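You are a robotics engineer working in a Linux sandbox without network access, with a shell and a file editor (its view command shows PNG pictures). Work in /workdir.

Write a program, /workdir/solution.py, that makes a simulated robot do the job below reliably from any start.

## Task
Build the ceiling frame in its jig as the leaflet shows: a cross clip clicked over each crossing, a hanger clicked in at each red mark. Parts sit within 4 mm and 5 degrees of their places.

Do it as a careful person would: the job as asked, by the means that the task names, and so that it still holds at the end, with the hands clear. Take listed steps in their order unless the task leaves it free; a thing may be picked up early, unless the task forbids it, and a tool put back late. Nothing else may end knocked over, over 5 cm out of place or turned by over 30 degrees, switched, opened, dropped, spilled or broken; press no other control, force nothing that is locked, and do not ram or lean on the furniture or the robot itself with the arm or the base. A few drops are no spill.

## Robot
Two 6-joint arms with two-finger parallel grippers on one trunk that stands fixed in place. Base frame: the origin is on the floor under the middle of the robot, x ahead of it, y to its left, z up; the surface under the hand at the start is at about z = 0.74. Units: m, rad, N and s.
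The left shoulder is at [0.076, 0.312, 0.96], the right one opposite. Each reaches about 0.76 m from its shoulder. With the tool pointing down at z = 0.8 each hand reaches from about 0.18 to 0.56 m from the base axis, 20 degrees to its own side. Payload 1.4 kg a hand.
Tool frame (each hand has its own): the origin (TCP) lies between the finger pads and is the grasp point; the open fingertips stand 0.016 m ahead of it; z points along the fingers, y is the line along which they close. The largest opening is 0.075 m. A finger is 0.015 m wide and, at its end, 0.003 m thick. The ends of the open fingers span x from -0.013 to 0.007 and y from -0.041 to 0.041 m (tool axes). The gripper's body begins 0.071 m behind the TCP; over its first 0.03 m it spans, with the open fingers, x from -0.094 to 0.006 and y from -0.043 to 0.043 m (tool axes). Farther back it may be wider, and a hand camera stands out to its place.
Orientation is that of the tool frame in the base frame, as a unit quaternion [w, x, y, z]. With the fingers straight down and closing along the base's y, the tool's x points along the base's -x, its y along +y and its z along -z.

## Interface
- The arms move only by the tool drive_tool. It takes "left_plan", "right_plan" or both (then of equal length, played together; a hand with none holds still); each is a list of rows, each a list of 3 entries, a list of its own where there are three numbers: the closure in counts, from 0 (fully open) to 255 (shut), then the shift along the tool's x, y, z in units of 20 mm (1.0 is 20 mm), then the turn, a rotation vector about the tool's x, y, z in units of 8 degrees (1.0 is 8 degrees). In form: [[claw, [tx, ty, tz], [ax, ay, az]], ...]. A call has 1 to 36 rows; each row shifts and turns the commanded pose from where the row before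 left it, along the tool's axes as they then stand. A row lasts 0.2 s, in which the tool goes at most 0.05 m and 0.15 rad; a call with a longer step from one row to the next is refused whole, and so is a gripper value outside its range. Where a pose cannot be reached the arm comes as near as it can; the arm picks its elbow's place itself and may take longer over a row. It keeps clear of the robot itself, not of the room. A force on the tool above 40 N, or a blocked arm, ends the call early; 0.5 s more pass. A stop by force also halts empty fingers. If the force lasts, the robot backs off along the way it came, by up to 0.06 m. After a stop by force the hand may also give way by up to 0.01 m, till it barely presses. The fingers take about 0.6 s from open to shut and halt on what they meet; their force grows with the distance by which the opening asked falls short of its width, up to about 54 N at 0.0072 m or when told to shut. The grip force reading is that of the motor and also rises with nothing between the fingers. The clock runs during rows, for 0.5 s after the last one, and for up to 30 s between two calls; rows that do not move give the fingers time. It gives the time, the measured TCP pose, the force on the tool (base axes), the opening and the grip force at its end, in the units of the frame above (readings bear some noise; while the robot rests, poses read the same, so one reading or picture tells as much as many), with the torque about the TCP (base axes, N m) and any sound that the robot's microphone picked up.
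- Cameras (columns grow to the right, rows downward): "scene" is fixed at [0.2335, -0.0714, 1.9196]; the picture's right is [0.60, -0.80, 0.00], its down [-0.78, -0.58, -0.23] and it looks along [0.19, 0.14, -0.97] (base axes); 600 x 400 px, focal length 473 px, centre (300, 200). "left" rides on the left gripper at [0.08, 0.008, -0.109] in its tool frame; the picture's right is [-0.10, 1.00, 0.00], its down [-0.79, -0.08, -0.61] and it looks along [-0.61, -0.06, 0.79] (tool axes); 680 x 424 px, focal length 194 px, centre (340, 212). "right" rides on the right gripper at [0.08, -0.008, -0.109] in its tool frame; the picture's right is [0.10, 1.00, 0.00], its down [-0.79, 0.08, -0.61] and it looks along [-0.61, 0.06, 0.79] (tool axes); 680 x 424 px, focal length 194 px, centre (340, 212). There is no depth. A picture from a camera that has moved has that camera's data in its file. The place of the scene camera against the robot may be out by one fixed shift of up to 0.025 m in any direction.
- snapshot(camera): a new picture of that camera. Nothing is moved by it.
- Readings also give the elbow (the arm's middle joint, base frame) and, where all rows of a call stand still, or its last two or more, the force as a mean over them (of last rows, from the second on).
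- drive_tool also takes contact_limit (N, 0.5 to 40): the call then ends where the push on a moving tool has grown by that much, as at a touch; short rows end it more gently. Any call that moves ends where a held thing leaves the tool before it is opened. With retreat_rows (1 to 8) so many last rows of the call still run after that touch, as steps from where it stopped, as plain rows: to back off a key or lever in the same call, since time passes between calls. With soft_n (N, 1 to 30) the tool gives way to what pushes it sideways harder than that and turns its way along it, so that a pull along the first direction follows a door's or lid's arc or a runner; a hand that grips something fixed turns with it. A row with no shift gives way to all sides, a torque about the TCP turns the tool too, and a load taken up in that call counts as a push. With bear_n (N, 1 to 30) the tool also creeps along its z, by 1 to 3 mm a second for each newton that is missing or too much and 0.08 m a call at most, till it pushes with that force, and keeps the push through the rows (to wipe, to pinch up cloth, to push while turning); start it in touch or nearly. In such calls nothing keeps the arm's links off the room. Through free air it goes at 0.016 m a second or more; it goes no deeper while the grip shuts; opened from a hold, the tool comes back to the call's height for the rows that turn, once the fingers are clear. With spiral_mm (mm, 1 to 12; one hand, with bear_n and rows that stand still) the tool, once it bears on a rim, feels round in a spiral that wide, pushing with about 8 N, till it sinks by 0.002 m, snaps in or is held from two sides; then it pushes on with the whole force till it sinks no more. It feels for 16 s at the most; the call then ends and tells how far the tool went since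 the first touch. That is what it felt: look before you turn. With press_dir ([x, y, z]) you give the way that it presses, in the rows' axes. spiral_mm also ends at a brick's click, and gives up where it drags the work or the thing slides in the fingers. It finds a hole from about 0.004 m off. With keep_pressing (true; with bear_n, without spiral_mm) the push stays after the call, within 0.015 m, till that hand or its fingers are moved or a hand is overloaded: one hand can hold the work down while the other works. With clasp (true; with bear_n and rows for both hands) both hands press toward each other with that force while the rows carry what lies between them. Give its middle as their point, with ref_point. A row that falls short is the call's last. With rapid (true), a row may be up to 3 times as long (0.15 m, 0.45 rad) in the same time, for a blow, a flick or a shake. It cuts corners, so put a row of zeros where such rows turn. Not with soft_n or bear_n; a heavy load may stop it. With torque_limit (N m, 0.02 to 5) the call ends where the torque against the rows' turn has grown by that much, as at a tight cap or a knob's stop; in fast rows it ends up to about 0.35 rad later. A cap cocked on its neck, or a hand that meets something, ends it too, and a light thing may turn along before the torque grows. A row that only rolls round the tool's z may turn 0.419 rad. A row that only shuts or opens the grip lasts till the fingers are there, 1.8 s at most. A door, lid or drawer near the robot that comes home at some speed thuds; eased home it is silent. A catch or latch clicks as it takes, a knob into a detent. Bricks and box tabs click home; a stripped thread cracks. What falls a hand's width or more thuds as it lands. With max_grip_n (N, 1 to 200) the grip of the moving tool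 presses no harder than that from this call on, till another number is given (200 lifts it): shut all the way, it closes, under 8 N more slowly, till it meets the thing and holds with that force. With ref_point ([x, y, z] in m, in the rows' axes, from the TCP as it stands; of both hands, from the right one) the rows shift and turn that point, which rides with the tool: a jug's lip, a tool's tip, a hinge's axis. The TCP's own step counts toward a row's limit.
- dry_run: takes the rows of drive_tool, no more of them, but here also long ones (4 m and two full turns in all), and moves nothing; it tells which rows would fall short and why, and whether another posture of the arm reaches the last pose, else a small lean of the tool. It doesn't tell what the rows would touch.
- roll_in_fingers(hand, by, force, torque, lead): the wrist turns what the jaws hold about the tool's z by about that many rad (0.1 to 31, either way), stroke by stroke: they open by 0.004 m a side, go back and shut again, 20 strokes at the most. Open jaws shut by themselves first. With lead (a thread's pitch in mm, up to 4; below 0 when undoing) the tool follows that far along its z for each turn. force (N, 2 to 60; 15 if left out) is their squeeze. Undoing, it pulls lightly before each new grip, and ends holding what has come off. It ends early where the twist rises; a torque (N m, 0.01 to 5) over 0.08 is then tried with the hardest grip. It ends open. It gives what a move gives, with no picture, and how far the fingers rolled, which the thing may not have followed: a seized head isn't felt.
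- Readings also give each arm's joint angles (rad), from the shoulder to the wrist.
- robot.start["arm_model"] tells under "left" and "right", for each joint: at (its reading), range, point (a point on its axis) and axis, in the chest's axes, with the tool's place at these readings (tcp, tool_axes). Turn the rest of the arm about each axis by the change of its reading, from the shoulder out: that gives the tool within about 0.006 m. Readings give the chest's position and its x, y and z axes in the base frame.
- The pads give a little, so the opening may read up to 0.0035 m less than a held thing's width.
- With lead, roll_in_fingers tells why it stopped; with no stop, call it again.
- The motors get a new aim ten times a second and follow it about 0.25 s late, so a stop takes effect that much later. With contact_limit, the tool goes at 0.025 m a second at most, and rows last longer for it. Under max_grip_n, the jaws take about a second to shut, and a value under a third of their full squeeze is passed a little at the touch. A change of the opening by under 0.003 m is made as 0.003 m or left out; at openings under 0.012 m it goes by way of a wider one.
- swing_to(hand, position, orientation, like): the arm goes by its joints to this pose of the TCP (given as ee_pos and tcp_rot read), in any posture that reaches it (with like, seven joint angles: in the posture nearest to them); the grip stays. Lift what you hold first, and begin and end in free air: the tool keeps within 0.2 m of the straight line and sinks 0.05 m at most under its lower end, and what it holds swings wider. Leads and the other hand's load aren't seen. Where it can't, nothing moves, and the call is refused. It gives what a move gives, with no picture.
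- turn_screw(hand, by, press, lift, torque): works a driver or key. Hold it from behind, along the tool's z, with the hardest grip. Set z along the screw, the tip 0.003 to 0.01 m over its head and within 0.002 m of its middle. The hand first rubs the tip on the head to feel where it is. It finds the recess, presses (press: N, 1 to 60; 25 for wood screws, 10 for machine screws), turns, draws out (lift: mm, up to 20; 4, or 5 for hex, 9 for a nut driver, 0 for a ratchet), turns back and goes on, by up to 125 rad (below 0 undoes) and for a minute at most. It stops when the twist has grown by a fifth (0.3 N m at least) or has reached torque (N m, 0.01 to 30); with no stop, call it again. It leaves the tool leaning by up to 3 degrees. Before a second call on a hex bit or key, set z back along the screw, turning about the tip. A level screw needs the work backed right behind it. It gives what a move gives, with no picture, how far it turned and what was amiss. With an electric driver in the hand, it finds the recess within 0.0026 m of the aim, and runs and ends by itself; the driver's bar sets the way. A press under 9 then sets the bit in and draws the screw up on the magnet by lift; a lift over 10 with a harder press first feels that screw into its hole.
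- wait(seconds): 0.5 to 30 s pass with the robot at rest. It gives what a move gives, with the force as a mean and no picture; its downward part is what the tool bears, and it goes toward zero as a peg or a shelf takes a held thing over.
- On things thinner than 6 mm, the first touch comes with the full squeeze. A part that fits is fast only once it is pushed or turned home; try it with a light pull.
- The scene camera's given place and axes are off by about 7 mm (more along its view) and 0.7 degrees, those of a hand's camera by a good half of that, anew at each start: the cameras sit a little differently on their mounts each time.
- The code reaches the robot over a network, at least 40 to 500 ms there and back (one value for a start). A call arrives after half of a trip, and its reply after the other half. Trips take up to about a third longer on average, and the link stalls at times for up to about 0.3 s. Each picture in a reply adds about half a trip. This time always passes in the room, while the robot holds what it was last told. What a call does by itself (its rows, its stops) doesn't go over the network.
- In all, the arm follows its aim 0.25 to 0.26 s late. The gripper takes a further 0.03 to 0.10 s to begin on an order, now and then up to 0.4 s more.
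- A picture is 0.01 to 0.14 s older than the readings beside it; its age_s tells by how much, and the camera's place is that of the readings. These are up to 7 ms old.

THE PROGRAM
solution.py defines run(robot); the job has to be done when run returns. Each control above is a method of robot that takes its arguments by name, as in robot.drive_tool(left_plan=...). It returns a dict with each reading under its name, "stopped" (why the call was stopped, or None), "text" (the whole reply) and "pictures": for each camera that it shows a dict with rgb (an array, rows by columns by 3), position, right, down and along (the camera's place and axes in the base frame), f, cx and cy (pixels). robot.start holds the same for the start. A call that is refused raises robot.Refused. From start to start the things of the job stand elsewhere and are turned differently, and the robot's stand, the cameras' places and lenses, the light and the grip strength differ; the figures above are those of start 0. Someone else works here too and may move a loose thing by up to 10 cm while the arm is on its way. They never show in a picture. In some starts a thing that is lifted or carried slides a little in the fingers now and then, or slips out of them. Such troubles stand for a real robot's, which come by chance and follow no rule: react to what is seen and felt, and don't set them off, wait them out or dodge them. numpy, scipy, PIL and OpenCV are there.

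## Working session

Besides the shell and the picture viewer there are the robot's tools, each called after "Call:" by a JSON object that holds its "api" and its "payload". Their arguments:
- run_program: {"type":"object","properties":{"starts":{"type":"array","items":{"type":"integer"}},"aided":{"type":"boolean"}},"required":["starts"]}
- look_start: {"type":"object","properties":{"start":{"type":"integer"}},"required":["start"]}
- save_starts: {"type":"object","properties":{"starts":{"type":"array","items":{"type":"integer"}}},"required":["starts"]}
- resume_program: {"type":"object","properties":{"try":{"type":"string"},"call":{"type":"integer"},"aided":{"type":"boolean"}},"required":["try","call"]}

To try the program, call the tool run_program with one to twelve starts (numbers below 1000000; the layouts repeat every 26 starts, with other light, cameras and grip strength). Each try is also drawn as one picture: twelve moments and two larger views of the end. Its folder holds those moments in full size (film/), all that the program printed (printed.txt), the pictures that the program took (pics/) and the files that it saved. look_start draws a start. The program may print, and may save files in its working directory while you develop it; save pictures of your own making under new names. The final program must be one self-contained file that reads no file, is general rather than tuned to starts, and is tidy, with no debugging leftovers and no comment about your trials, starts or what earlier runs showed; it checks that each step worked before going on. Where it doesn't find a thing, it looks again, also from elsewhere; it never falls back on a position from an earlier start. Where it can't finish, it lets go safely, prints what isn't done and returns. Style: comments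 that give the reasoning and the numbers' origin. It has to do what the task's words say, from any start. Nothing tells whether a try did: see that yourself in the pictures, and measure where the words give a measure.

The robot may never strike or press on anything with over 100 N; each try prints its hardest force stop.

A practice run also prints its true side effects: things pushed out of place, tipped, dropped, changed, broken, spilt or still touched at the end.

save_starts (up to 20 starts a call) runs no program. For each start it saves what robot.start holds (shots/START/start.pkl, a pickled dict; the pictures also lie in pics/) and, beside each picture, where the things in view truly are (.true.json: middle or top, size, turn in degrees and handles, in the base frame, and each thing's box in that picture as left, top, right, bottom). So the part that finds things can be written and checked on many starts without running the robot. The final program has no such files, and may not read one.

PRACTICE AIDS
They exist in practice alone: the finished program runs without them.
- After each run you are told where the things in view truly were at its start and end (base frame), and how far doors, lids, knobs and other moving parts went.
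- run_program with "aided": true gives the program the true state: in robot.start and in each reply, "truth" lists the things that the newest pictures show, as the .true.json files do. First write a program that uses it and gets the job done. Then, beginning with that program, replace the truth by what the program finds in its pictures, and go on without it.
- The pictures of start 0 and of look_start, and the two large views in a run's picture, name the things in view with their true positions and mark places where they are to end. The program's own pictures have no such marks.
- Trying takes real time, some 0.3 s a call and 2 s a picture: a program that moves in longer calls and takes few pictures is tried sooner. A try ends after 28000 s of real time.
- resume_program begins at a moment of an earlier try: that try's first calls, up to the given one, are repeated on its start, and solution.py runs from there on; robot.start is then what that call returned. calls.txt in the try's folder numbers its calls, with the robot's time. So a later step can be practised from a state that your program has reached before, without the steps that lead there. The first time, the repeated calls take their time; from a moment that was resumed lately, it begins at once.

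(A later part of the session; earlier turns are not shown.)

```bash
cd /workdir && wc -l src/*.py && cat /tmp/det017.txt | tail -30 && cat src/a_geometry.py src/b_models.py
```

```text
   98 src/a_geometry.py
  158 src/b_models.py
  247 src/c_vision.py
  259 src/d_arm.py
   88 src/e_room.py
  146 src/f_search.py
  321 src/g_plan.py
  564 src/h_job.py
 1881 total
import math

import cv2
import numpy as np
from scipy.spatial import ConvexHull, cKDTree
from scipy.spatial.distance import cdist
from scipy.spatial.transform import Rotation

MM = 1e-3
DEG = math.pi / 180
TABLE = 0.74                      # height of the table top
UP = np.array([0.0, 0.0, 1.0])
RNG = np.random.default_rng(0)
log = print  #DEV


# ---------------------------------------------------------------------------------------------
# Poses: 4 x 4 matrices. Every helper also takes stacks of them.
# ---------------------------------------------------------------------------------------------

def rot(vec):
    return Rotation.from_rotvec(vec).as_matrix()


def rotvec(R):
    return Rotation.from_matrix(R).as_rotvec()


def about(axis, angle):
    """Rotation by angle about the x (0), y (1) or z (2) axis."""
    angle = np.asarray(angle, float)
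    i, j = (axis + 1) % 3, (axis + 2) % 3
    R = np.zeros(angle.shape + (3, 3))
    R[..., axis, axis] = 1
    R[..., i, i] = R[..., j, j] = np.cos(angle)
    R[..., j, i] = np.sin(angle)
    R[..., i, j] = -np.sin(angle)
    return R


def pose(p=(0, 0, 0), R=np.eye(3)):
    p = np.asarray(p, float)
    T = np.zeros(np.broadcast_shapes(p.shape[:-1], R.shape[:-2]) + (4, 4))
    T[..., :3, :3], T[..., :3, 3], T[..., 3, 3] = R, p, 1
    return T


def inv(T):
    Rt = np.swapaxes(T[..., :3, :3], -1, -2)
    return pose(-(Rt @ T[..., :3, 3:])[..., 0], Rt)


def carry(T, P):
    """Points P (n x 3), given in the frame T, in the frame that T is given in."""
    return P @ np.swapaxes(T[..., :3, :3], -1, -2) + T[..., None, :3, 3]


def nudge(T, d):
    """T shifted by d[:3] and turned by d[3:] about its own origin, both in world axes."""
    d = np.asarray(d, float)
    return pose(T[..., :3, 3] + d[..., :3], rot(d[..., 3:]) @ T[..., :3, :3])


def gap(A, B):
    """The nudge that takes B to A."""
    turn = rotvec(A[..., :3, :3] @ np.swapaxes(B[..., :3, :3], -1, -2))
    return np.concatenate([A[..., :3, 3] - B[..., :3, 3], turn], -1)


def raised(T, height):
    return pose(height * UP) @ T


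def norm(v):
    return np.linalg.norm(v, axis=-1)


def skew(v):
    return np.cross(np.eye(3), v)


def spread(shift_mm, turn_deg, axes=np.eye(3)):
    """Covariance of a pose's error (a nudge), from standard deviations along the given axes."""
    L = np.zeros((6, 6))
    L[:3, :3], L[3:, 3:] = axes * np.multiply(shift_mm, MM), axes * np.multiply(turn_deg, DEG)
    return L @ L.T


def levered(covariance, lever):
    """The same error, as it shows at a point that lies lever away."""
    A = np.eye(6)
    A[:3, 3:] = -skew(lever)
    return A @ covariance @ A.T


def tool_axes(yaw, pitch=0.0):
    """Fingers down, leaning by pitch (degrees) towards the compass direction yaw."""
    return about(2, np.multiply(yaw, DEG)) @ about(1, math.pi - np.multiply(pitch, DEG))


# ---------------------------------------------------------------------------------------------
# Shapes of the things, in mm, as measured in close hand-camera pictures.
# ---------------------------------------------------------------------------------------------

def mirrored(items):
    """Boxes or segments (two corners each), completed by their mirror images in x and y."""
    out = {}
    for a, b in items:
        for m in ((1, 1, 1), (-1, 1, 1), (1, -1, 1), (-1, -1, 1)):
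            ends = np.array([a, b], float) * m
            out.setdefault(tuple(np.sort(ends, 0).ravel()), ends * MM)
    return np.array(list(out.values()))


def box_edges(lo, hi):
    edges = []
    for a in range(3):
        for i in (lo, hi):
            for j in (lo, hi):
                ends = np.array([lo, hi], float)
                ends[:, (a + 1) % 3], ends[:, (a + 2) % 3] = i[(a + 1) % 3], j[(a + 2) % 3]
                edges.append(ends)
    return edges


def sample(segments, step):
    """Points along segments, and the direction of the segment at each."""
    points, directions = [], []
    for a, b in segments:
        n = max(1, round(norm(b - a) / step))
        points.append(a + np.outer((np.arange(n) + 0.5) / n, b - a))
        directions.append(np.tile((b - a) / norm(b - a), (n, 1)))
    return np.concatenate(points), np.concatenate(directions)


class Shape:
    """A body made of boxes, symmetric in x and y, with what pictures show of it.

    edges maps a weight to the segments that count so much in a match; without it, the boxes'
    own edges are taken. paint is a colour and the spots that have it."""

    def __init__(self, name, boxes, step, edges=None, paint=(None, ())):
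        self.name, self.colour = name, paint[0]
        self.spots = mirrored((p, p) for p in paint[1]).reshape(-1, 2, 3)[:, 0]
        self.boxes = np.sort(mirrored(boxes), 1)
        self.lo, self.hi = self.boxes[:, 0].min(0), self.boxes[:, 1].max(0)
        self.middle = (self.lo + self.hi) / 2
        if edges is None:
            P, D = sample([e for box in self.boxes for e in box_edges(*box)], step * MM)
            # At a real edge one or three of the four quarters around it are solid.
            u, v = np.roll(D, 1, 1) * 0.2 * MM, np.roll(D, 2, 1) * 0.2 * MM
            solid = sum(self.distance(P + i * u + j * v) == 0 for i in (-1, 1) for j in (-1, 1))
            groups = {1: (P[solid % 2 == 1], D[solid % 2 == 1])}
        else:
            groups = {weight: sample(mirrored(segments), step * MM) for weight, segments in edges.items()}
        self.points, self.directions = map(np.concatenate, zip(*groups.values()))
        self.weights = np.concatenate([np.full(len(P), weight) for weight, (P, D) in groups.items()])

    def distance(self, P):
        """Distance of points from the body, 0 inside it."""
        least = np.inf
        for lo, hi in self.boxes:
            out = P - np.clip(P, lo, hi)
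            least = np.minimum(least, np.einsum("...i,...i", out, out))
        return np.sqrt(least)

    def hides(self, eye, P):
        """Whether the body is in the line of sight from eye to each point."""
        ray = P - eye
        ray[np.abs(ray) < 1e-9] = 1e-9
        a = (self.boxes[:, 0] + 0.05 * MM - eye) / ray[:, None]
        b = (self.boxes[:, 1] - 0.05 * MM - eye) / ray[:, None]
        enter, leave = np.minimum(a, b).max(2), np.maximum(a, b).min(2)
        return ((enter < leave) & (leave > 0) & (enter < 1 - 0.3 * MM / norm(ray)[:, None])).any(1)


# Colours: a layer of Picture.colour, the value at which it is surely not that colour, and that
# at which it surely is. In green excess, gold measures 0.25, wood 0.1, the table 0 and red -0.7.
GOLD, RED, GREY = (2, 0.1, 0.18), (2, -0.12, -0.24), (1, 0.6, 0.35)


def channel(name, half, mark=None):
    """C profile, 47 x 18, along x, open side up. The origin is under the middle of its floor.
    Few edges run across it, and only they tell its place lengthwise, so they count more."""
    boxes = [((-half, -23.5, 0), (half, 23.5, 1)), ((-half, 22.5, 0), (half, 23.5, 18)),
             ((-half, 18.3, 17), (half, 23.5, 18))]
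    edges = {1: [((-half, y, z), (half, y, z)) for y, z in ((23.5, 18), (18.3, 18), (23.5, 0), (8, 1.3))],
             2: [((half, 23.5, 0), (half, 23.5, 18))],
             5: [((half, -23.5, 1), (half, 23.5, 1)), ((half, 18.3, 18), (half, 23.5, 18))]}
    if mark is None:
        return Shape(name, boxes, 3, edges, (GREY, [(x, y, 1) for x in range(10, half, 25) for y in (0, 14)]))
    # The tabs on the floor beside each red mark, and the ends of the marks on the lips.
    edges[2] += [((mark + x, -5, z), (mark + x, 5, z)) for x, z in ((-22.5, 6), (-16.5, 1), (16.5, 1), (22.5, 6))]
    edges[15] = [((mark + x, 18.3, 18), (mark + x, 23.5, 18)) for x in (-15.3, 15.3)]
    return Shape(name, boxes, 3, edges, (RED, [(mark + x, 21, 18) for x in (-10, 0, 10)]))


PLATE = 11.6                      # top of the jig's plate
PITCH, GAUGE, MARK = 125, 60, 62.5  # short slots at y = 0, +-125; long at x = +-60; red marks at +-62.5
RAIL_BOXES = [
    ((121.1, -164.5, PLATE), (136.7, 164.5, 21.3)),
    ((GAUGE - 36.9, 170.9, PLATE), (GAUGE + 36.9, 186.4, 39.7)),
    *[((100.4, y + s * 25.2, PLATE), (121.1, y + s * 37.6, 21.3)) for y in (0, PITCH) for s in (-1, 1)],
    *[((GAUGE + s * 24.5, 155.9, PLATE), (GAUGE + s * 36.9, 170.9, 39.7)) for s in (-1, 1)]]
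JIG = Shape("jig", [((-139.8, -189.2, 0), (139.8, 189.2, PLATE)), *RAIL_BOXES], 5)
RAILS = Shape("the jig without the middle of its plate",
              [((125, -189.2, 0), (139.8, 189.2, PLATE)), ((-139.8, 175, 0), (139.8, 189.2, PLATE)), *RAIL_BOXES], 50)
SHORT = channel("short channel", 120)
LONG = channel("long channel", 170, MARK)
# A U of sheet metal with a rib on top. The bends are round, so the top looks a little small.
CLIP = Shape("clip", [((-25, -17.6, 27.7), (25, 17.6, 28.6)), ((24.6, -17.9, 0), (24.8, 17.9, 27.7)),
                      ((-15.5, -3.6, 28.6), (15.5, 3.6, 29.6))], 2,
             {1: [((-25, 17.6, 28.6), (25, 17.6, 28.6)), ((25, -17.6, 28.6), (25, 17.6, 28.6)),
                  ((24.7, 18, 0), (24.7, 18, 27)), ((24.7, -18, 0), (24.7, 18, 0))],
              0.3: [((-15.5, 3.6, 29), (15.5, 3.6, 29)), ((15.5, -3.6, 29), (15.5, 3.6, 29))]},
             (GOLD, [*[(x, y, 28) for x in (6, 18) for y in (0, 11)], *[(24.7, 9, z) for z in (8, 20)]]))
HANGER = Shape("hanger", [((-16, -18, 0), (16, 18, 21)), ((-7, -6, 21), (7, 6, 105))], 2.5,
               paint=(GREY, [(9, 10, 10), *[(0, 0, z) for z in range(35, 100, 15)]]))
# The leaflet's board, with z out of its face and x up along it. It leans back by 30 degrees.
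LEAFLET = Shape("leaflet", [((-150, -210, -60), (150, 210, 0))], 6,
                {1: [((-150, 210, 0), (150, 210, 0)), ((150, -210, 0), (150, 210, 0))]})
LEAFLET_ON_FOOT = pose(R=about(1, -60 * DEG)) @ pose((0.15, 0, 0))
# The beam that carries the arms and their two posts, with the 25 mm that the robot itself keeps
# from them. The origin lies between the shoulders.
TRUNK = Shape("trunk", [((-100, -520, -190), (100, 520, -85)), ((-65, 235, -105), (65, 365, 40))], 100)
PARKED_ARM = Shape("parked arm", [((-130, -160, -200), (130, 160, 200))], 100)

# A finger, in the tool frame; y counts outward from its pad. Its front face lies at x = 6.5.
FINGER_OUTER = np.array([(6.5, -0.1, 15), (6.5, 2.7, 6), (6.5, 4.3, -4), (6.5, 6.7, -16),
                         (6.5, 14.4, -34), (6.5, 21, -50)])
FINGER_BACK = np.array([(-2, 0, 15), (-13, 0, 6), (-24, 0, -10), (-37, 0, -30)])
FINGER_END = np.array([(6.5, 0.5, 10.8), (6.5, 2.5, 10.8)])
# The same as two convex pieces, a millimetre too large, for what a finger hides.
FINGER_PLANES = [ConvexHull(np.array(corners) * MM).equations for corners in (
    [(7.5, 0, 13), (7.5, 3.5, 13), (-3, 0, 17), (-3, 3, 17), (-15, 0, 6), (-30, 0, -16),
     (7.5, 0, -16), (7.5, 8, -16)],
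    [(7.5, 0, -16), (7.5, 8, -16), (-30, 0, -16), (7.5, 0, -65), (7.5, 28, -65), (-70, 0, -65)])]
# The outline of the gripper's body as the hand's camera sees it.
BODY_HALF = np.array([(6, 66, -63), (6, 60, -75), (6, 40, -86), (6, 33, -130)]) * MM
BODY_OUTLINE = np.r_[BODY_HALF, BODY_HALF[::-1] * (1, -1, 1)]


def on_fingers(points_mm, opening):
    """Points given for one finger, placed on both."""
    P = np.asarray(points_mm) * MM + (0, opening / 2, 0)
    return np.concatenate([P, P * (1, -1, 1)])


class Fingers:
    """The outline of both fingers as the hand's camera sees it."""
    name, colour = "fingers", None

    def __init__(self, opening):
        pairs = [*zip(FINGER_OUTER, FINGER_OUTER[1:]), *zip(FINGER_BACK, FINGER_BACK[1:]), *[FINGER_END] * 3]
        self.points, self.directions = sample(on_fingers(pairs, opening), 2 * MM)
        self.weights = np.ones(len(self.points))
```

```bash
cd /workdir && cat src/d_arm.py
```

```text
# ---------------------------------------------------------------------------------------------
# An arm. Lengths and limits are those of robot.start["arm_model"]. The joints are counted as
# azimuth, shoulder, elbow, wrist pitch, wrist yaw (0 when straight) and roll.
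# ---------------------------------------------------------------------------------------------

UPPER, FORE, FORE_OFFSET, WRIST = 0.264, 0.245, 0.06, 0.0739
TCP_FROM_WRIST = np.array([0.044, 0, 0.1664])
LOWEST = np.array([-2.2, -1.0, 0.3, -1.536, -1.536, -2.06])   # below 0.3 the elbow is straight
HIGHEST = np.array([2.2, 2.06, 3.05, 1.536, 1.536, 2.06])
# Room kept to the limits: for the readings' error, and at the elbow for control near full reach.
RESERVE = np.array([0, 0.1, 0.3, 0.12, 0.12, 0.12])
# Each joint is a spring towards its aim (N m / rad, from the force read while pressing on a top).
STIFFNESS = np.array([80, 80, 80, 10, 10, 10])
# Friction holds a joint 3 to 10 mrad behind its aim. A run-up, always from the same side and from
# above, makes that lag the same each time: the hand then lands within about 0.6 mm.
RUN_UP = np.outer([1, 1, 0.66, 0.33, 0], [-14, -30, -25, 25, -16, -16]) * 1e-3


def chain(q):
    """Tool pose, and a point and the axis of each joint, from the foot of the shoulder."""
    q = np.moveaxis(np.asarray(q, float), -1, 0)
    base = about(2, q[0])
    upper, fore, link = (base @ about(1, a) for a in np.cumsum(q[1:4], 0))
    shoulder = base[..., 0] * 0.02
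    elbow = shoulder + upper[..., 2] * UPPER
    bend = elbow + fore[..., 2] * FORE - fore[..., 0] * FORE_OFFSET
    wrist = bend + link[..., 2] * WRIST
    R = link @ about(0, q[4]) @ about(2, q[5])
    points = np.stack([0 * shoulder, shoulder, elbow, bend, wrist, wrist], -2)
    axes = np.stack([base[..., 2], *[base[..., 1]] * 3, link[..., 0], R[..., 2]], -2)
    return pose(wrist + R @ TCP_FROM_WRIST, R), points, axes


def unchain(T):
    """Joint angles (elbow up) for tool poses. Out of reach, the elbow comes out straight."""
    R = T[..., :3, :3]
    wrist = T[..., :3, 3] - R @ TCP_FROM_WRIST
    azimuth = np.arctan2(wrist[..., 1], wrist[..., 0])
    A = about(2, -azimuth) @ R
    lean = np.arctan2(A[..., 0, 2], A[..., 2, 2]) % (2 * math.pi)
    yaw = -np.arcsin(np.clip(A[..., 1, 2], -1, 1))
    roll = np.arctan2(A[..., 1, 0], A[..., 1, 1])
    r = norm(wrist[..., :2]) - 0.02 - WRIST * np.sin(lean)
    z = wrist[..., 2] - WRIST * np.cos(lean)
    fore = math.hypot(FORE, FORE_OFFSET)
    fold = np.arccos(np.clip((r * r + z * z - UPPER ** 2 - fore ** 2) / (2 * UPPER * fore), -1, 1))
    shoulder = np.arctan2(r, z) - np.arctan2(fore * np.sin(fold), UPPER + fore * np.cos(fold))
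    elbow = fold + math.atan2(FORE_OFFSET, FORE)
    return np.stack([azimuth, shoulder, elbow, lean - shoulder - elbow, yaw, roll], -1)


def within_limits(q, reserve=1.0):
    return ((q > LOWEST + reserve * RESERVE) & (q < HIGHEST - reserve * RESERVE)).all(-1)


def finely(corners):
    """A path through these joint angles, in steps of 0.03 rad at most."""
    legs = [np.linspace(a, b, 2 + int(np.abs(b - a).max() / 0.03))[1:] for a, b in zip(corners, corners[1:])]
    return np.concatenate([corners[:1], *legs])


class Trouble(Exception):
    """A step did not go as planned."""


class Arm:
    """Moves one hand and knows where it truly is.

    The readings are out by some degrees. Every sight of the jig tells the true pose of the hand,
    and a model of the errors is fitted to these: a shift of the arm's foot, an offset and a sag
    at each joint, and an offset of the tool."""
    PRIOR = np.r_[np.array([30, 20, 2]) * MM, np.array([3.5, 2.5, 2.5, 2.5, 2.5, 2.5]) * DEG,
                  np.array([0.01, 3, 3, 5, 5, 5]) * DEG, np.full(3, 1 * MM), np.full(3, 0.3 * DEG)]
    FLOOR = spread(0.8, 0.2)      # what the model does not explain

    def __init__(self, link, hand):
        self.link, self.hand = link, hand
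        self.side = 1 if hand == "left" else -1
        self.foot = np.array([0.06, 0.3 * self.side, 0.96])
        # The camera's place on the hand as the task gives it, until the fingers tell it better.
        axes = np.array([[-0.0974 * self.side, -0.7873, -0.6089], [0.9952, -0.077 * self.side, -0.0597 * self.side],
                         [0, -0.6118, 0.791]])
        self.mount = pose((0.08, 0.008 * self.side, -0.1095), rot(rotvec(axes)))
        self.errors, self.errors_doubt = np.zeros(len(self.PRIOR)), np.diag(self.PRIOR ** 2)
        self.sightings = []
        self.trim = np.eye(4)         # what the latest sight of the jig adds to the model, hereabouts
        self.claw = 0
        self.aim = self.read_joints   # the readings that the joints are expected to come to

    # -- readings --

    def reading(self, name):
        return self.link.state[f"{self.hand}_{name}"]

    @property
    def opening(self):
        return self.reading("opening")

    @property
    def read_joints(self):
        w, x, y, z = self.reading("tcp_rot")
        return unchain(pose(self.reading("ee_pos") - self.foot, Rotation.from_quat([x, y, z, w]).as_matrix()))

    @property
    def joints(self):
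        return self.read_joints + self.bend(self.read_joints, self.errors)

    @property
    def tool(self):
        return self.forward(self.joints)

    # -- the model --

    @staticmethod
    def bend(q, errors):
        """True minus read joint angles. The sag goes with the lever that the hand's weight has."""
        T, points, axes = chain(q)
        weight = T[..., None, :3, 3] + (T[..., :3, :3] @ (-0.03, 0, -0.11))[..., None, :]
        return errors[3:9] + errors[9:15] * (np.cross(weight - points, -UP) * axes).sum(-1)

    @property
    def true_foot(self):
        return self.foot + self.errors[:3]

    def model(self, q, errors):
        return pose(self.foot + errors[:3]) @ chain(q)[0] @ nudge(np.eye(4), errors[15:])

    def forward(self, q):
        return self.trim @ self.model(q, self.errors)

    def backward(self, T):
        return unchain(pose(-self.true_foot) @ inv(self.trim) @ T @ inv(nudge(np.eye(4), self.errors[15:])))

    def predict(self, read):
        """True tool poses for joint readings, and how they change with the model's numbers."""
        T, *moved = (self.model(read + self.bend(read, e), e)
                     for e in [self.errors, *(self.errors + 1e-5 * np.eye(len(self.errors)))])
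        return T, np.stack([gap(M, T) for M in moved], -1) / 1e-5

    def doubt(self, read):
        J = self.predict(read)[1]
        return J @ self.errors_doubt @ J.T + self.FLOOR

    def learn(self, true_tool, covariance):
        """Takes in a sighting of the present pose; it replaces an earlier one from much the same."""
        here = self.read_joints
        self.sightings = [s for s in self.sightings if np.abs(s[0] - here).max() > 0.12]
        self.sightings.append((here, true_tool, np.linalg.inv(np.linalg.cholesky(covariance + self.FLOOR))))
        read, seen, whiten = map(np.array, zip(*self.sightings))
        for turn in range(4):
            T, J = self.predict(read)
            miss, J = (whiten @ gap(seen, T)[..., None])[..., 0], whiten @ J
            trust = 1 / np.sqrt(1 + (norm(miss) / 6) ** 2) if turn else np.ones(len(miss))
            miss, J = (miss * trust[:, None]).ravel(), np.concatenate(J * trust[:, None, None])
            self.errors_doubt = np.linalg.inv(J.T @ J + np.diag(self.PRIOR ** -2))
            self.errors = self.errors + self.errors_doubt @ (J.T @ miss - self.errors / self.PRIOR ** 2)
        self.trim = true_tool @ inv(self.predict(here)[0])

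    # -- moving --

    def play(self, aims):
        """Aims the joints at these readings, one in each row. Where the robot can't follow, it
        goes on from the pose that it reached, and so must the aim."""
        for k in range(0, len(aims), 36):
            T = chain(np.array([self.aim, *aims[k:k + 36]]))[0]
            rows = [[self.claw, (S[:3, 3] / 0.02).tolist(), (rotvec(S[:3, :3]) / (8 * DEG)).tolist()]
                    for S in inv(T[:-1]) @ T[1:]]
            stopped = self.link.drive({f"{self.hand}_plan": rows})
            if stopped or "out of reach" in self.link.state["text"]:
                self.aim = self.read_joints
                if stopped or len(aims) > k + 36 or norm(gap(chain(self.aim)[0], T[-1])[:3]) > 0.03:
                    raise Trouble(stopped or "the arm can't go there")
            else:
                self.aim = aims[k:k + 36][-1]

    def as_read(self, q):
        return q - self.bend(q - self.bend(q, self.errors), self.errors)

    def paced(self, aims, stride):
        """Rows along a path of aims, within the limits of a row."""
        aims = finely(np.array([self.aim, *np.clip(aims, LOWEST + 0.03, HIGHEST - 0.03)]))
        T = chain(aims)[0]
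        steps = gap(T[1:], T[:-1])
        effort = np.maximum(norm(steps[:, :3]) / stride, norm(steps[:, 3:]) / 0.14)
        clock = np.r_[0, np.cumsum(np.maximum(effort, np.abs(np.diff(aims, axis=0)).max(1) / 0.2) + 1e-9)]
        marks = np.linspace(0, clock[-1], math.ceil(clock[-1]) + 1)
        if len(marks) > 3:        # half-length rows at both ends soften the start and the stop
            marks = np.sort(np.r_[marks, marks[1] / 2, marks[-1] - marks[1] / 2])
        return np.stack([np.interp(marks[1:], clock, joint) for joint in aims.T], -1)

    def follow(self, path, stride=0.04, run_up=False):
        """Goes along a path of true joint angles. What the hand is still off after a run-up comes
        from its weight, and is made up for from there on."""
        aims = self.paced(self.as_read(path), stride)
        self.play(np.r_[aims, aims[-1] + RUN_UP] if run_up else aims)
        if run_up:
            self.aim = self.read_joints

    def line(self, goal, stride=0.02, run_up=False):
        """Goes straight to a true tool pose."""
        start = self.forward(self.aim + self.bend(self.aim, self.errors))
        self.follow(self.backward(nudge(start, np.outer(np.linspace(0, 1, 9)[1:], gap(goal, start)))), stride, run_up)

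    def settle(self, goal, tolerance=1 * MM, tries=2):
        """Height counts half: it is the least repeatable, and the least important."""
        for _ in range(tries):
            self.line(goal, run_up=True)
            miss = gap(goal, self.tool)
            if norm(miss[:3] * (1, 1, 0.5)) < tolerance and norm(miss[3:]) * 0.12 < tolerance:
                break
        if norm(miss[:3]) > 8 * MM:
            raise Trouble("the hand does not get to its place")

    def arrive(self, goal):
        """Goes straight to a pose from a settled one. Gives how far it stays short along the fingers."""
        for aim in range(2):
            start = self.forward(self.aim + self.bend(self.aim, self.errors))
            short = (inv(self.tool) @ goal)[2, 3]
            if not aim or 1.5 * MM < short < 6 * MM:
                self.line(start @ pose(short * UP) if aim else goal, 0.01)
        return (inv(self.tool) @ goal)[2, 3]

    def bearing(self, tools, spot, force):
        """Aims that make the hand, held at these poses, push with a force at a spot (tool frame).

        Aiming the hand beyond what it touches would tilt it and drag it outward by a centimetre.
        Instead each joint's spring is wound up by just the torque that this force puts on it."""
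        read = self.as_read(self.backward(tools))
        T, points, axes = chain(read)
        torque = (np.cross(carry(T, spot[None]) - points, np.asarray(force)[..., None, :]) * axes).sum(-1)
        return read + torque / STIFFNESS

    def set_opening(self, width):
        self.claw = int(np.clip(round(255 * (1 - width / 0.075)), 0, 255))
        self.play([self.aim])

    def look(self):
        return Picture(self.link.snapshot(self.hand), self.tool, self.mount, self.opening, self.doubt(self.read_joints))


class Link:
    """The robot's calls, with the latest readings and the sounds heard."""

    def __init__(self, robot):
        self.robot, self.state = robot, robot.start
        self.snapped = False

    def drive(self, arguments):
        try:
            self.state = self.robot.drive_tool(**arguments)
        except self.robot.Refused as refusal:
            return str(refusal)
        self.snapped |= "snap" in self.state["text"]
        return self.state["stopped"]

    def snapshot(self, camera):
        return self.robot.snapshot(camera=camera)["pictures"][camera]
```

```bash
cd /workdir && cat src/g_plan.py
```

```text
# ---------------------------------------------------------------------------------------------
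# Which hand takes which part how, and where it is set down in between if it needs a new grip.
# ---------------------------------------------------------------------------------------------

PAD = np.array([-1, 0, 7.5]) * MM  # the spot of the pads that is laid on a part, 8 mm from the tip
FINGERTIP = np.array([0, 0, 15.5]) * MM
LIFT = 35 * MM                     # a part is first lifted straight up by this much
REGRIP = 1.5                       # cost of setting a part down, against that of awkward grips
TWINS = pose(R=about(2, [0, math.pi]))   # every part looks the same after half a turn


def backed(tools, distance):
    """Tool poses drawn back along the fingers."""
    return tools @ pose(-np.multiply.outer(distance, UP))


def lean(tools):
    return np.arccos(np.clip(-tools[..., 2, 2], -1, 1))


class Kind:
    """A sort of part: its shape, the ways to hold it and the ways it can lie on a flat top."""

    def __init__(self, shape, faces, firm, loose, rests, steepest, rims, snaps):
        """faces: its widths in x and y, where it is gripped. A grip is (closing axis, spot, skew,
        cost). The firm ones are fit for seating the part; the loose ones, on edges or askew,
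        reach farther but serve only to fetch it. steepest: the tool's largest lean at the seat.
        rims: the narrow places on the way in, see Job.pass_rim."""
        self.shape, self.faces = shape, np.multiply(faces, MM)
        self.steepest, self.rims, self.snaps = steepest * DEG, rims, snaps
        self.rests = []
        for turn in np.multiply(rests, DEG):
            T = pose(-rot(turn) @ shape.middle, rot(turn))
            self.rests.append(raised(T, -carry(T, shape.points)[:, 2].min()))
        found = []
        for k, (axis, spot, skewed, cost) in enumerate(firm + loose):
            width = faces[axis] * math.cos(skewed * DEG) + min(faces[1 - axis], 25) * abs(math.sin(skewed * DEG))
            found += [(about(2, skewed * DEG) @ about(axis, turn * DEG) @ tool_axes(yaw), spot, width, cost, k < len(firm))
                      for yaw in ((90, -90), (0, 180))[axis] for turn in np.arange(0, 360, 15 if skewed else 7.5)]
        R, spots, widths, costs, firm = map(np.array, zip(*found))
        grasps, widths = pose(spots * MM - R @ PAD, R), widths * MM             # tool in part frame
        own = [(shape, np.eye(4))]
        hand = hand_balls(grasps, widths + 8 * MM)
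        over_table = np.array([room(carry(raised(rest, TABLE), hand), HAND_RADII, []) for rest in self.rests])
        keep = (room(hand, HAND_RADII, own, floor=-1) > 1.5 * MM) & (over_table > 1.5 * MM).any(0)
        self.grasps, self.widths, self.costs, self.firm = grasps[keep], widths[keep], costs[keep], firm[keep]
        self.on_rest = over_table[:, keep] > 1.5 * MM
        # How far the hand must draw back until even the shut fingers would be clear of the part.
        ways = np.arange(10, 100, 5) * MM
        touch = [room(hand_balls(backed(self.grasps, way), 0), HAND_RADII, own, floor=-1) < 2 * MM for way in ways]
        self.depths = (ways[:, None] * touch).max(0) + 5 * MM

    def unlike(self, grasp):
        """How much each grasp differs from this one: 1 for 30 mm or 25 degrees."""
        return norm(gap(self.grasps, grasp) / np.repeat([30 * MM, 25 * DEG], 3))

    def squared(self, grasp, opening):
        """The pads draw a part square and into their middle. The opening, which reads 0.8 mm
        small, shows whether they have, and which faces they hold."""
        misses = np.abs(self.faces - 0.8 * MM - opening)
        if misses.min() > 1.3 * MM:
            return grasp
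        axis = misses.argmin()
        closing = np.eye(3)[axis] * math.copysign(1, grasp[axis, 1])
        turn = np.cross(grasp[:3, 1], closing)
        R = rot(turn / np.sinc(math.asin(min(1, norm(turn))) / math.pi)) @ grasp[:3, :3]
        return pose(carry(grasp, PAD[None])[0] * (1 - closing ** 2) - R @ PAD, R)

    def lying(self, T):
        """The pose T made to lie squarely on the table or the jig's plate, if it does so within 5 mm."""
        shape = self.shape
        for rest in [rest @ turn for rest in self.rests for turn in TWINS]:
            tilt = np.cross(T[:3, :3] @ rest[2, :3], UP)
            level = nudge(T @ pose(shape.middle), np.r_[0, 0, 0, tilt]) @ pose(-shape.middle)
            for top in (TABLE, TABLE + PLATE * MM):
                level = raised(level, top - carry(level, shape.points)[:, 2].min())
                if level[2, :3] @ rest[2, :3] > 0.999 and norm(carry(level - T, shape.points)).max() < 5 * MM:
                    return level
        return None


class Rim:
    """A narrow place on a part's way in: its height over the seat, how far off-centre the part
    comes down in x and y, how much lower its leading edge is then held (all in mm), how far it
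    is twisted (degrees) and how hard it is pushed over (N)."""

    def __init__(self, height, reach, dip, twist, push):
        self.height, self.reach, self.dip = height * MM, np.multiply(reach, MM), np.multiply(dip, MM)
        self.twist, self.push = twist * DEG, push


def channel_kind(shape):
    grips = [(1, (x, 0, 11.5), 0, (x / 70) ** 2) for x in range(-100, 101, 20)]
    return Kind(shape, (2 * shape.hi[0] / MM, 47), grips, [], [(0, 0, 0)], 45,
                [Rim(10, (3, 3), (4, 3), 1.2, 0.7)], snaps=False)


SHORTS, LONGS = channel_kind(SHORT), channel_kind(LONG)
# Only its ends tell where along a short channel the fingers are. The gripper's body hides the far
# one; the one under the camera is in the picture if it is less than 0.1 m from the fingers.
SHORTS.costs += 1.5 * (SHORT.hi[0] - SHORTS.grasps[:, 0, 3] * np.sign(SHORTS.grasps[:, 0, 0]) > 0.09)
# A clip goes on over the long channel's lips first, and then between those of the short one.
CLIPS = Kind(CLIP, (52, 36),
             [(0, (0, 0, 21), 0, 0), *[(0, (0, y, z), 0, 1) for y, z in ((9, 15), (-9, 15), (0, 9))]],
             [(1, (0, 0, 26.5), 0, 0.3), *[(1, (x, 0, 16), 0, 1) for x in (-23, 23)],
              *[(axis, (0, 0, z), a, 0.8) for axis, z in ((0, 21), (1, 26.5)) for a in (-15, 15)]],
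             [(0, 0, 0), (90, 0, 0), (0, 90, 0), (180, 0, 0)], 35,
             [Rim(27.7, (2.5, 0), (-5, 0), 2.5, 3), Rim(9.7, (0, 2.5), (0, 2.5), 1.5, 1.5)], snaps=True)
# A hanger is held by its stem. Lying, it rests on the edge of its foot and on the stem's end.
# It goes in between the lips first, and then between the two tabs on the channel's floor.
HANGERS = Kind(HANGER, (15, 12),
               [(axis, (o * axis, o * (1 - axis), z), 0, abs(o) / 30 + (z - 55) ** 2 / 4000)
                for axis in (0, 1) for o in (-3, 0, 3) for z in (45, 60, 75, 90)],
               [(axis, (o * axis, o * (1 - axis), z), a, 0.5 + abs(a) / 40)
                for axis in (0, 1) for o in (-3, 3) for z in (38, 65) for a in (-35, -20, 20, 35)],
               [(0, 0, 0), (0, 96, 0), (98, 0, 0)], 25,
               [Rim(16.7, (0, 2.5), (0, 3), 2.5, 1.5), Rim(5, (2.5, 0), (2, 0), 0.5, 0.7)], snaps=True)


class Part:
    def __init__(self, kind, T):
        self.kind = kind
        self.seat = None          # the seat that it has been put in
        self.tried = np.zeros((2, len(kind.grasps)))   # by arm: extra cost of grasps like those used before
        self.lay(T)

    def lay(self, T):
        """Takes T as the pose, made level if the part lies on a flat top."""
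        level = None if self.seat is not None else self.kind.lying(T)
        self.pose, self.level = (T, False) if level is None else (level, True)

    @property
    def body(self):
        return self.kind.shape, self.pose

    @property
    def middle(self):
        return carry(self.pose, self.kind.shape.middle[None])[0]


def strain(arm, tools, reserve=1.0):
    """How awkward tool poses are for an arm; infinite if it can't take them."""
    q = arm.backward(tools)
    cost = (lean(tools) / (60 * DEG)) ** 2 + 4 * np.maximum(1.0 - q[..., 2], 0) ** 2
    cost += np.maximum(np.abs(q[..., 5]) - 1.5, 0) + np.maximum(np.abs(q[..., 3:5]).max(-1) - 1.1, 0)
    return np.where(within_limits(q, reserve) & (lean(tools) < 91 * DEG), cost, np.inf)


def hold_costs(arm, tools, widths, depths, bodies, reserve=1.0):
    """The same, given that the open hand must fit in, draw back and lift among these bodies.
    With a reserve under 1 it may come nearer to the joints' limits, and graze things."""
    cost = strain(arm, tools, reserve)
    widths, depths = np.broadcast_to(widths, cost.shape), np.broadcast_to(depths, cost.shape)
    for stop in (tools, raised(tools, LIFT), backed(tools, depths / 2), backed(tools, depths + 10 * MM)):
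        ok = np.isfinite(cost)
        if ok.any():
            q = arm.backward(stop[ok])
            free = hand_room(arm, q, widths[ok] + 8 * MM, bodies)
            fits = within_limits(q, reserve / 2) & (free > (4 * reserve - 3) * 1.5 * MM)
            cost[ok] += np.where(fits, np.maximum(1 - free / (3.5 * MM), 0) * 0.3, np.inf)
    return cost


def seat_costs(arm, kind, seats, grasps, widths, depths, bodies, reserve=1.0):
    """For each grasp, the cost of the best seat and that seat's pose."""
    poses = np.array([S @ turn for S in seats for turn in TWINS])
    slant = lean(poses[:, None] @ grasps)
    cost = np.full(slant.shape, np.inf)
    for k, S in enumerate(poses):
        ok = slant[k] < kind.steepest + (1 - reserve) * 10 * DEG
        cost[k, ok] = hold_costs(arm, S @ grasps[ok], widths[ok], depths[ok], bodies, reserve)
    cost += (slant / kind.steepest) ** 2
    return cost.min(0), poses[cost.argmin(0)]


class Plan:
    """The cheapest way to get one part of a kind into one of some seats.

    Every grasp of every arm has a cost to go: that of seating the part with it, or of setting
    the part down somewhere and going on from there with a new grasp, up to three times."""

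    def __init__(self, arms, jig, kind, seats, bodies):
        self.arms, self.jig, self.kind, self.seats, self.bodies = arms, jig, kind, seats, bodies
        self.finish = np.array([seat_costs(arm, kind, seats, kind.grasps, kind.widths, kind.depths, bodies)[0]
                                for arm in arms]) + np.where(kind.firm, 0, np.inf)
        self.places = None

    def picks(self, T, bodies):
        """Per arm and grasp, the cost of taking a part that lies at T."""
        kind = self.kind
        return np.array([hold_costs(arm, T @ kind.grasps, kind.widths, kind.depths, bodies) for arm in self.arms])

    def find_places(self):
        """Draws free places on the table and on the jig's plate. Until a place comes into
        question, its costs leave out the neighbours and have a flat surcharge instead."""
        kind, count = self.kind, 4000
        rest = RNG.integers(-len(kind.rests), min(3, len(kind.rests)), count).clip(0)
        # The table's near edge lies 0.17 m before the jig's middle.
        xy = RNG.uniform((-0.13, -0.5), (0.25, 0.5), (count, 2))
        z = (np.abs(xy) < JIG.hi[:2]).all(1) * PLATE * MM
        places = self.jig @ pose(np.c_[xy, z], about(2, RNG.uniform(0, 2 * math.pi, count))) @ np.array(kind.rests)[rest]
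        P = carry(places, kind.shape.points[::max(1, len(kind.shape.points) // 60)])
        free = room(P, 0, [(RAILS if shape is JIG else shape, T) for shape, T in self.bodies], floor=-1)
        ok = np.nonzero((free > 15 * MM) & (carry(inv(self.jig), P)[..., 0].min(1) > -0.15))[0][:700]
        self.places, self.tops, self.checked = places[ok], TABLE + z[ok], np.zeros(len(ok), bool)
        self.tolls = REGRIP + 0.5 * (1 - free[ok] / 0.04)
        self.holds = np.full((len(ok), *self.finish.shape), np.inf, np.float32)
        for k, usable in enumerate(kind.on_rest[rest[ok]]):
            self.holds[k][:, usable] = [strain(arm, self.places[k] @ kind.grasps[usable]) + 0.3 for arm in self.arms]

    def solve(self, first):
        """first(to_go, onward) gives a cost and the place where its way first stops, if it does.
        The places on that way are checked, until the best way has only checked ones."""
        if self.places is None:
            self.find_places()
        for turn in range(101):
            if turn == 100:       # enough: make do with the places that are checked
                self.holds[~self.checked], self.checked[:] = np.inf, True
            to_go = self.finish + self.kind.costs
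            for _ in range(3):
                onward = (self.holds + to_go.astype(np.float32)).min((1, 2)) + self.tolls
                via = self.holds + onward[:, None, None].astype(np.float32)
                to_go = np.minimum(self.finish, via.min(0)) + self.kind.costs
            result, k = first(to_go, onward, via)
            for _ in range(3):
                if k is None or not self.checked[k]:
                    break
                arm, grasp = np.unravel_index((self.holds[k] + to_go).argmin(), to_go.shape)
                k = self.next_place(via, arm, grasp)
            if k is None or self.checked[k]:
                return result
            self.holds[k] = np.maximum(self.holds[k] - 0.3, self.picks(self.places[k], self.bodies))
            self.checked[k] = True

    def next_place(self, via, arm, grasp):
        k = via[:, arm, grasp].argmin()
        return k if via[k, arm, grasp] < self.finish[arm, grasp] else None

    def choose(self, parts, bodies_without):
        """The part to take next, with the indices of the arm and the grasp; None if there is none."""
        starts = np.array([self.picks(part.pose, bodies_without(part)) + part.tried for part in parts])

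        def first(to_go, onward=None, via=None):
            total = starts + to_go
            part, arm, grasp = np.unravel_index(total.argmin(), total.shape)
            if np.isinf(total.min()):
                return None, None
            return (parts[part], arm, grasp), None if via is None else self.next_place(via, arm, grasp)

        direct = self.finish + self.kind.costs
        return first(direct)[0] if (starts + direct).min() < REGRIP + 1 else self.solve(first)

    def destination(self, arm, grasp, index, may_seat=True):
        """Where a part goes that is held much as with the kind's grasp of this index: its pose
        there, and whether that is a seat. None if there is no such place."""
        kind, one = self.kind, slice(index, index + 1)
        (cost,), (seat,) = seat_costs(arm, kind, self.seats, grasp[None], kind.widths[one], kind.depths[one], self.bodies, 0.5)
        cost += 0 if may_seat and kind.firm[index] else np.inf
        if cost < REGRIP + 1:
            return seat, True
        if self.places is None:
            self.find_places()
        # If the part has slid so that the fingers stand out under it, it is let go from that much higher.
        places = np.concatenate([self.places @ turn for turn in TWINS])
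        tips = (carry(places @ grasp, on_fingers(FINGER_BALLS[:, :3], kind.widths[index] + 8 * MM))[..., 2]
                - HAND_RADII[:-len(BODY_BALLS)]).min(1)
        fall = np.maximum(np.tile(self.tops, 2) + 1.5 * MM - tips, 0)
        places[:, 2, 3] += fall
        puts = hold_costs(arm, places @ grasp, kind.widths[one], kind.depths[one], self.bodies, 0.7) + fall / (2 * MM)

        def first(to_go, onward, via):
            total = puts + np.tile(np.minimum(onward, 30), 2)   # a dead end is still better than none
            k = total.argmin()
            if total[k] < cost:
                return (places[k], False), k % len(onward)
            return (seat, True) if np.isfinite(cost) else None, None

        return self.solve(first)


def plan_rake(arms, part, bodies):
    """For a part that no grasp reaches: an arm, and where its shut fingertips press on the part
    and where they draw it to. Leaning far over on its side, the hand reaches 0.1 m farther."""
    shape, T = part.body
    # The tips go on top of its broadest piece: a channel's floor, a clip's back, a hanger's foot.
    plumb = carry(T, shape.boxes[0]).mean(0) + np.outer(np.arange(60, -40, -0.5) * MM, UP)
    spot = plumb[np.argmax((shape.distance(carry(inv(T), plumb)) < 0.5 * MM) | (plumb[:, 2] < TABLE))]
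    yaw, pitch, roll = (a.ravel() for a in np.meshgrid(np.arange(-90, 91, 15), np.arange(0, 71, 10), (-90, -45, 0, 45, 90)))
    tools = pose(spot, tool_axes(yaw, pitch) @ about(2, roll * DEG)) @ pose(-FINGERTIP)
    for _ in range(8):            # in a channel, a leaning finger comes to rest on the lip instead
        clear = room(hand_balls(raised(tools, 3 * MM), 0), HAND_RADII, [part.body], floor=-1) > 0
        tools[~clear, 2, 3] += 3 * MM
    angle, length = (a.ravel() for a in np.meshgrid(np.arange(0, 360, 10) * DEG, np.arange(0.04, 0.17, 0.02)))
    pulls = about(2, angle)[..., 0] * length[:, None]
    P = carry(T, shape.points[::max(1, len(shape.points) // 40)])
    free = np.min([room(P + share * pulls[:, None], 0, bodies, floor=-1) for share in np.linspace(0.25, 1, 7)], 0)
    best = (np.inf, None)
    for arm in arms:
        start = np.where(clear, hold_costs(arm, tools, -8 * MM, 10 * MM, bodies, 0.6), np.inf)
        left = norm((spot + pulls - arm.true_foot)[:, :2])
        for k in np.argsort(left + (free < 12 * MM))[:12] if np.isfinite(start).any() else ():
            if free[k] > 4 * MM and left[k] < norm((spot - arm.true_foot)[:2]) - 0.02:
                cost = start + 30 * left[k] + sum(hold_costs(arm, pose(share * pulls[k]) @ tools, -8 * MM, 10 * MM, bodies, 0.6)
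                                                  for share in (0.5, 1)) / 4
                if cost.min() < best[0]:
                    best = (cost.min(), (arm, tools[cost.argmin()], pulls[k]))
    return best[1]


def seat_at(x, y, z, yaw):
    return pose(np.array([x, y, z]) * MM, about(2, yaw * DEG))


# The leaflet's steps 2 to 6, with the seats in the jig's frame. The far hangers go in first:
# standing, they would be in the hand's way.
STEPS = [(SHORTS, [seat_at(0, y, PLATE, 0) for y in (-PITCH, 0, PITCH)]),
         (LONGS, [seat_at(x, 0, PLATE + 18, 90) for x in (-GAUGE, GAUGE)]),
         *[(CLIPS, [seat_at(x, y, PLATE + 36 - 27.7, 0) for y in (-PITCH, 0, PITCH)]) for x in (-GAUGE, GAUGE)],
         *[(HANGERS, [seat_at(x, y, PLATE + 19.3, 90) for y in (-MARK, MARK)]) for x in (GAUGE, -GAUGE)]]
```

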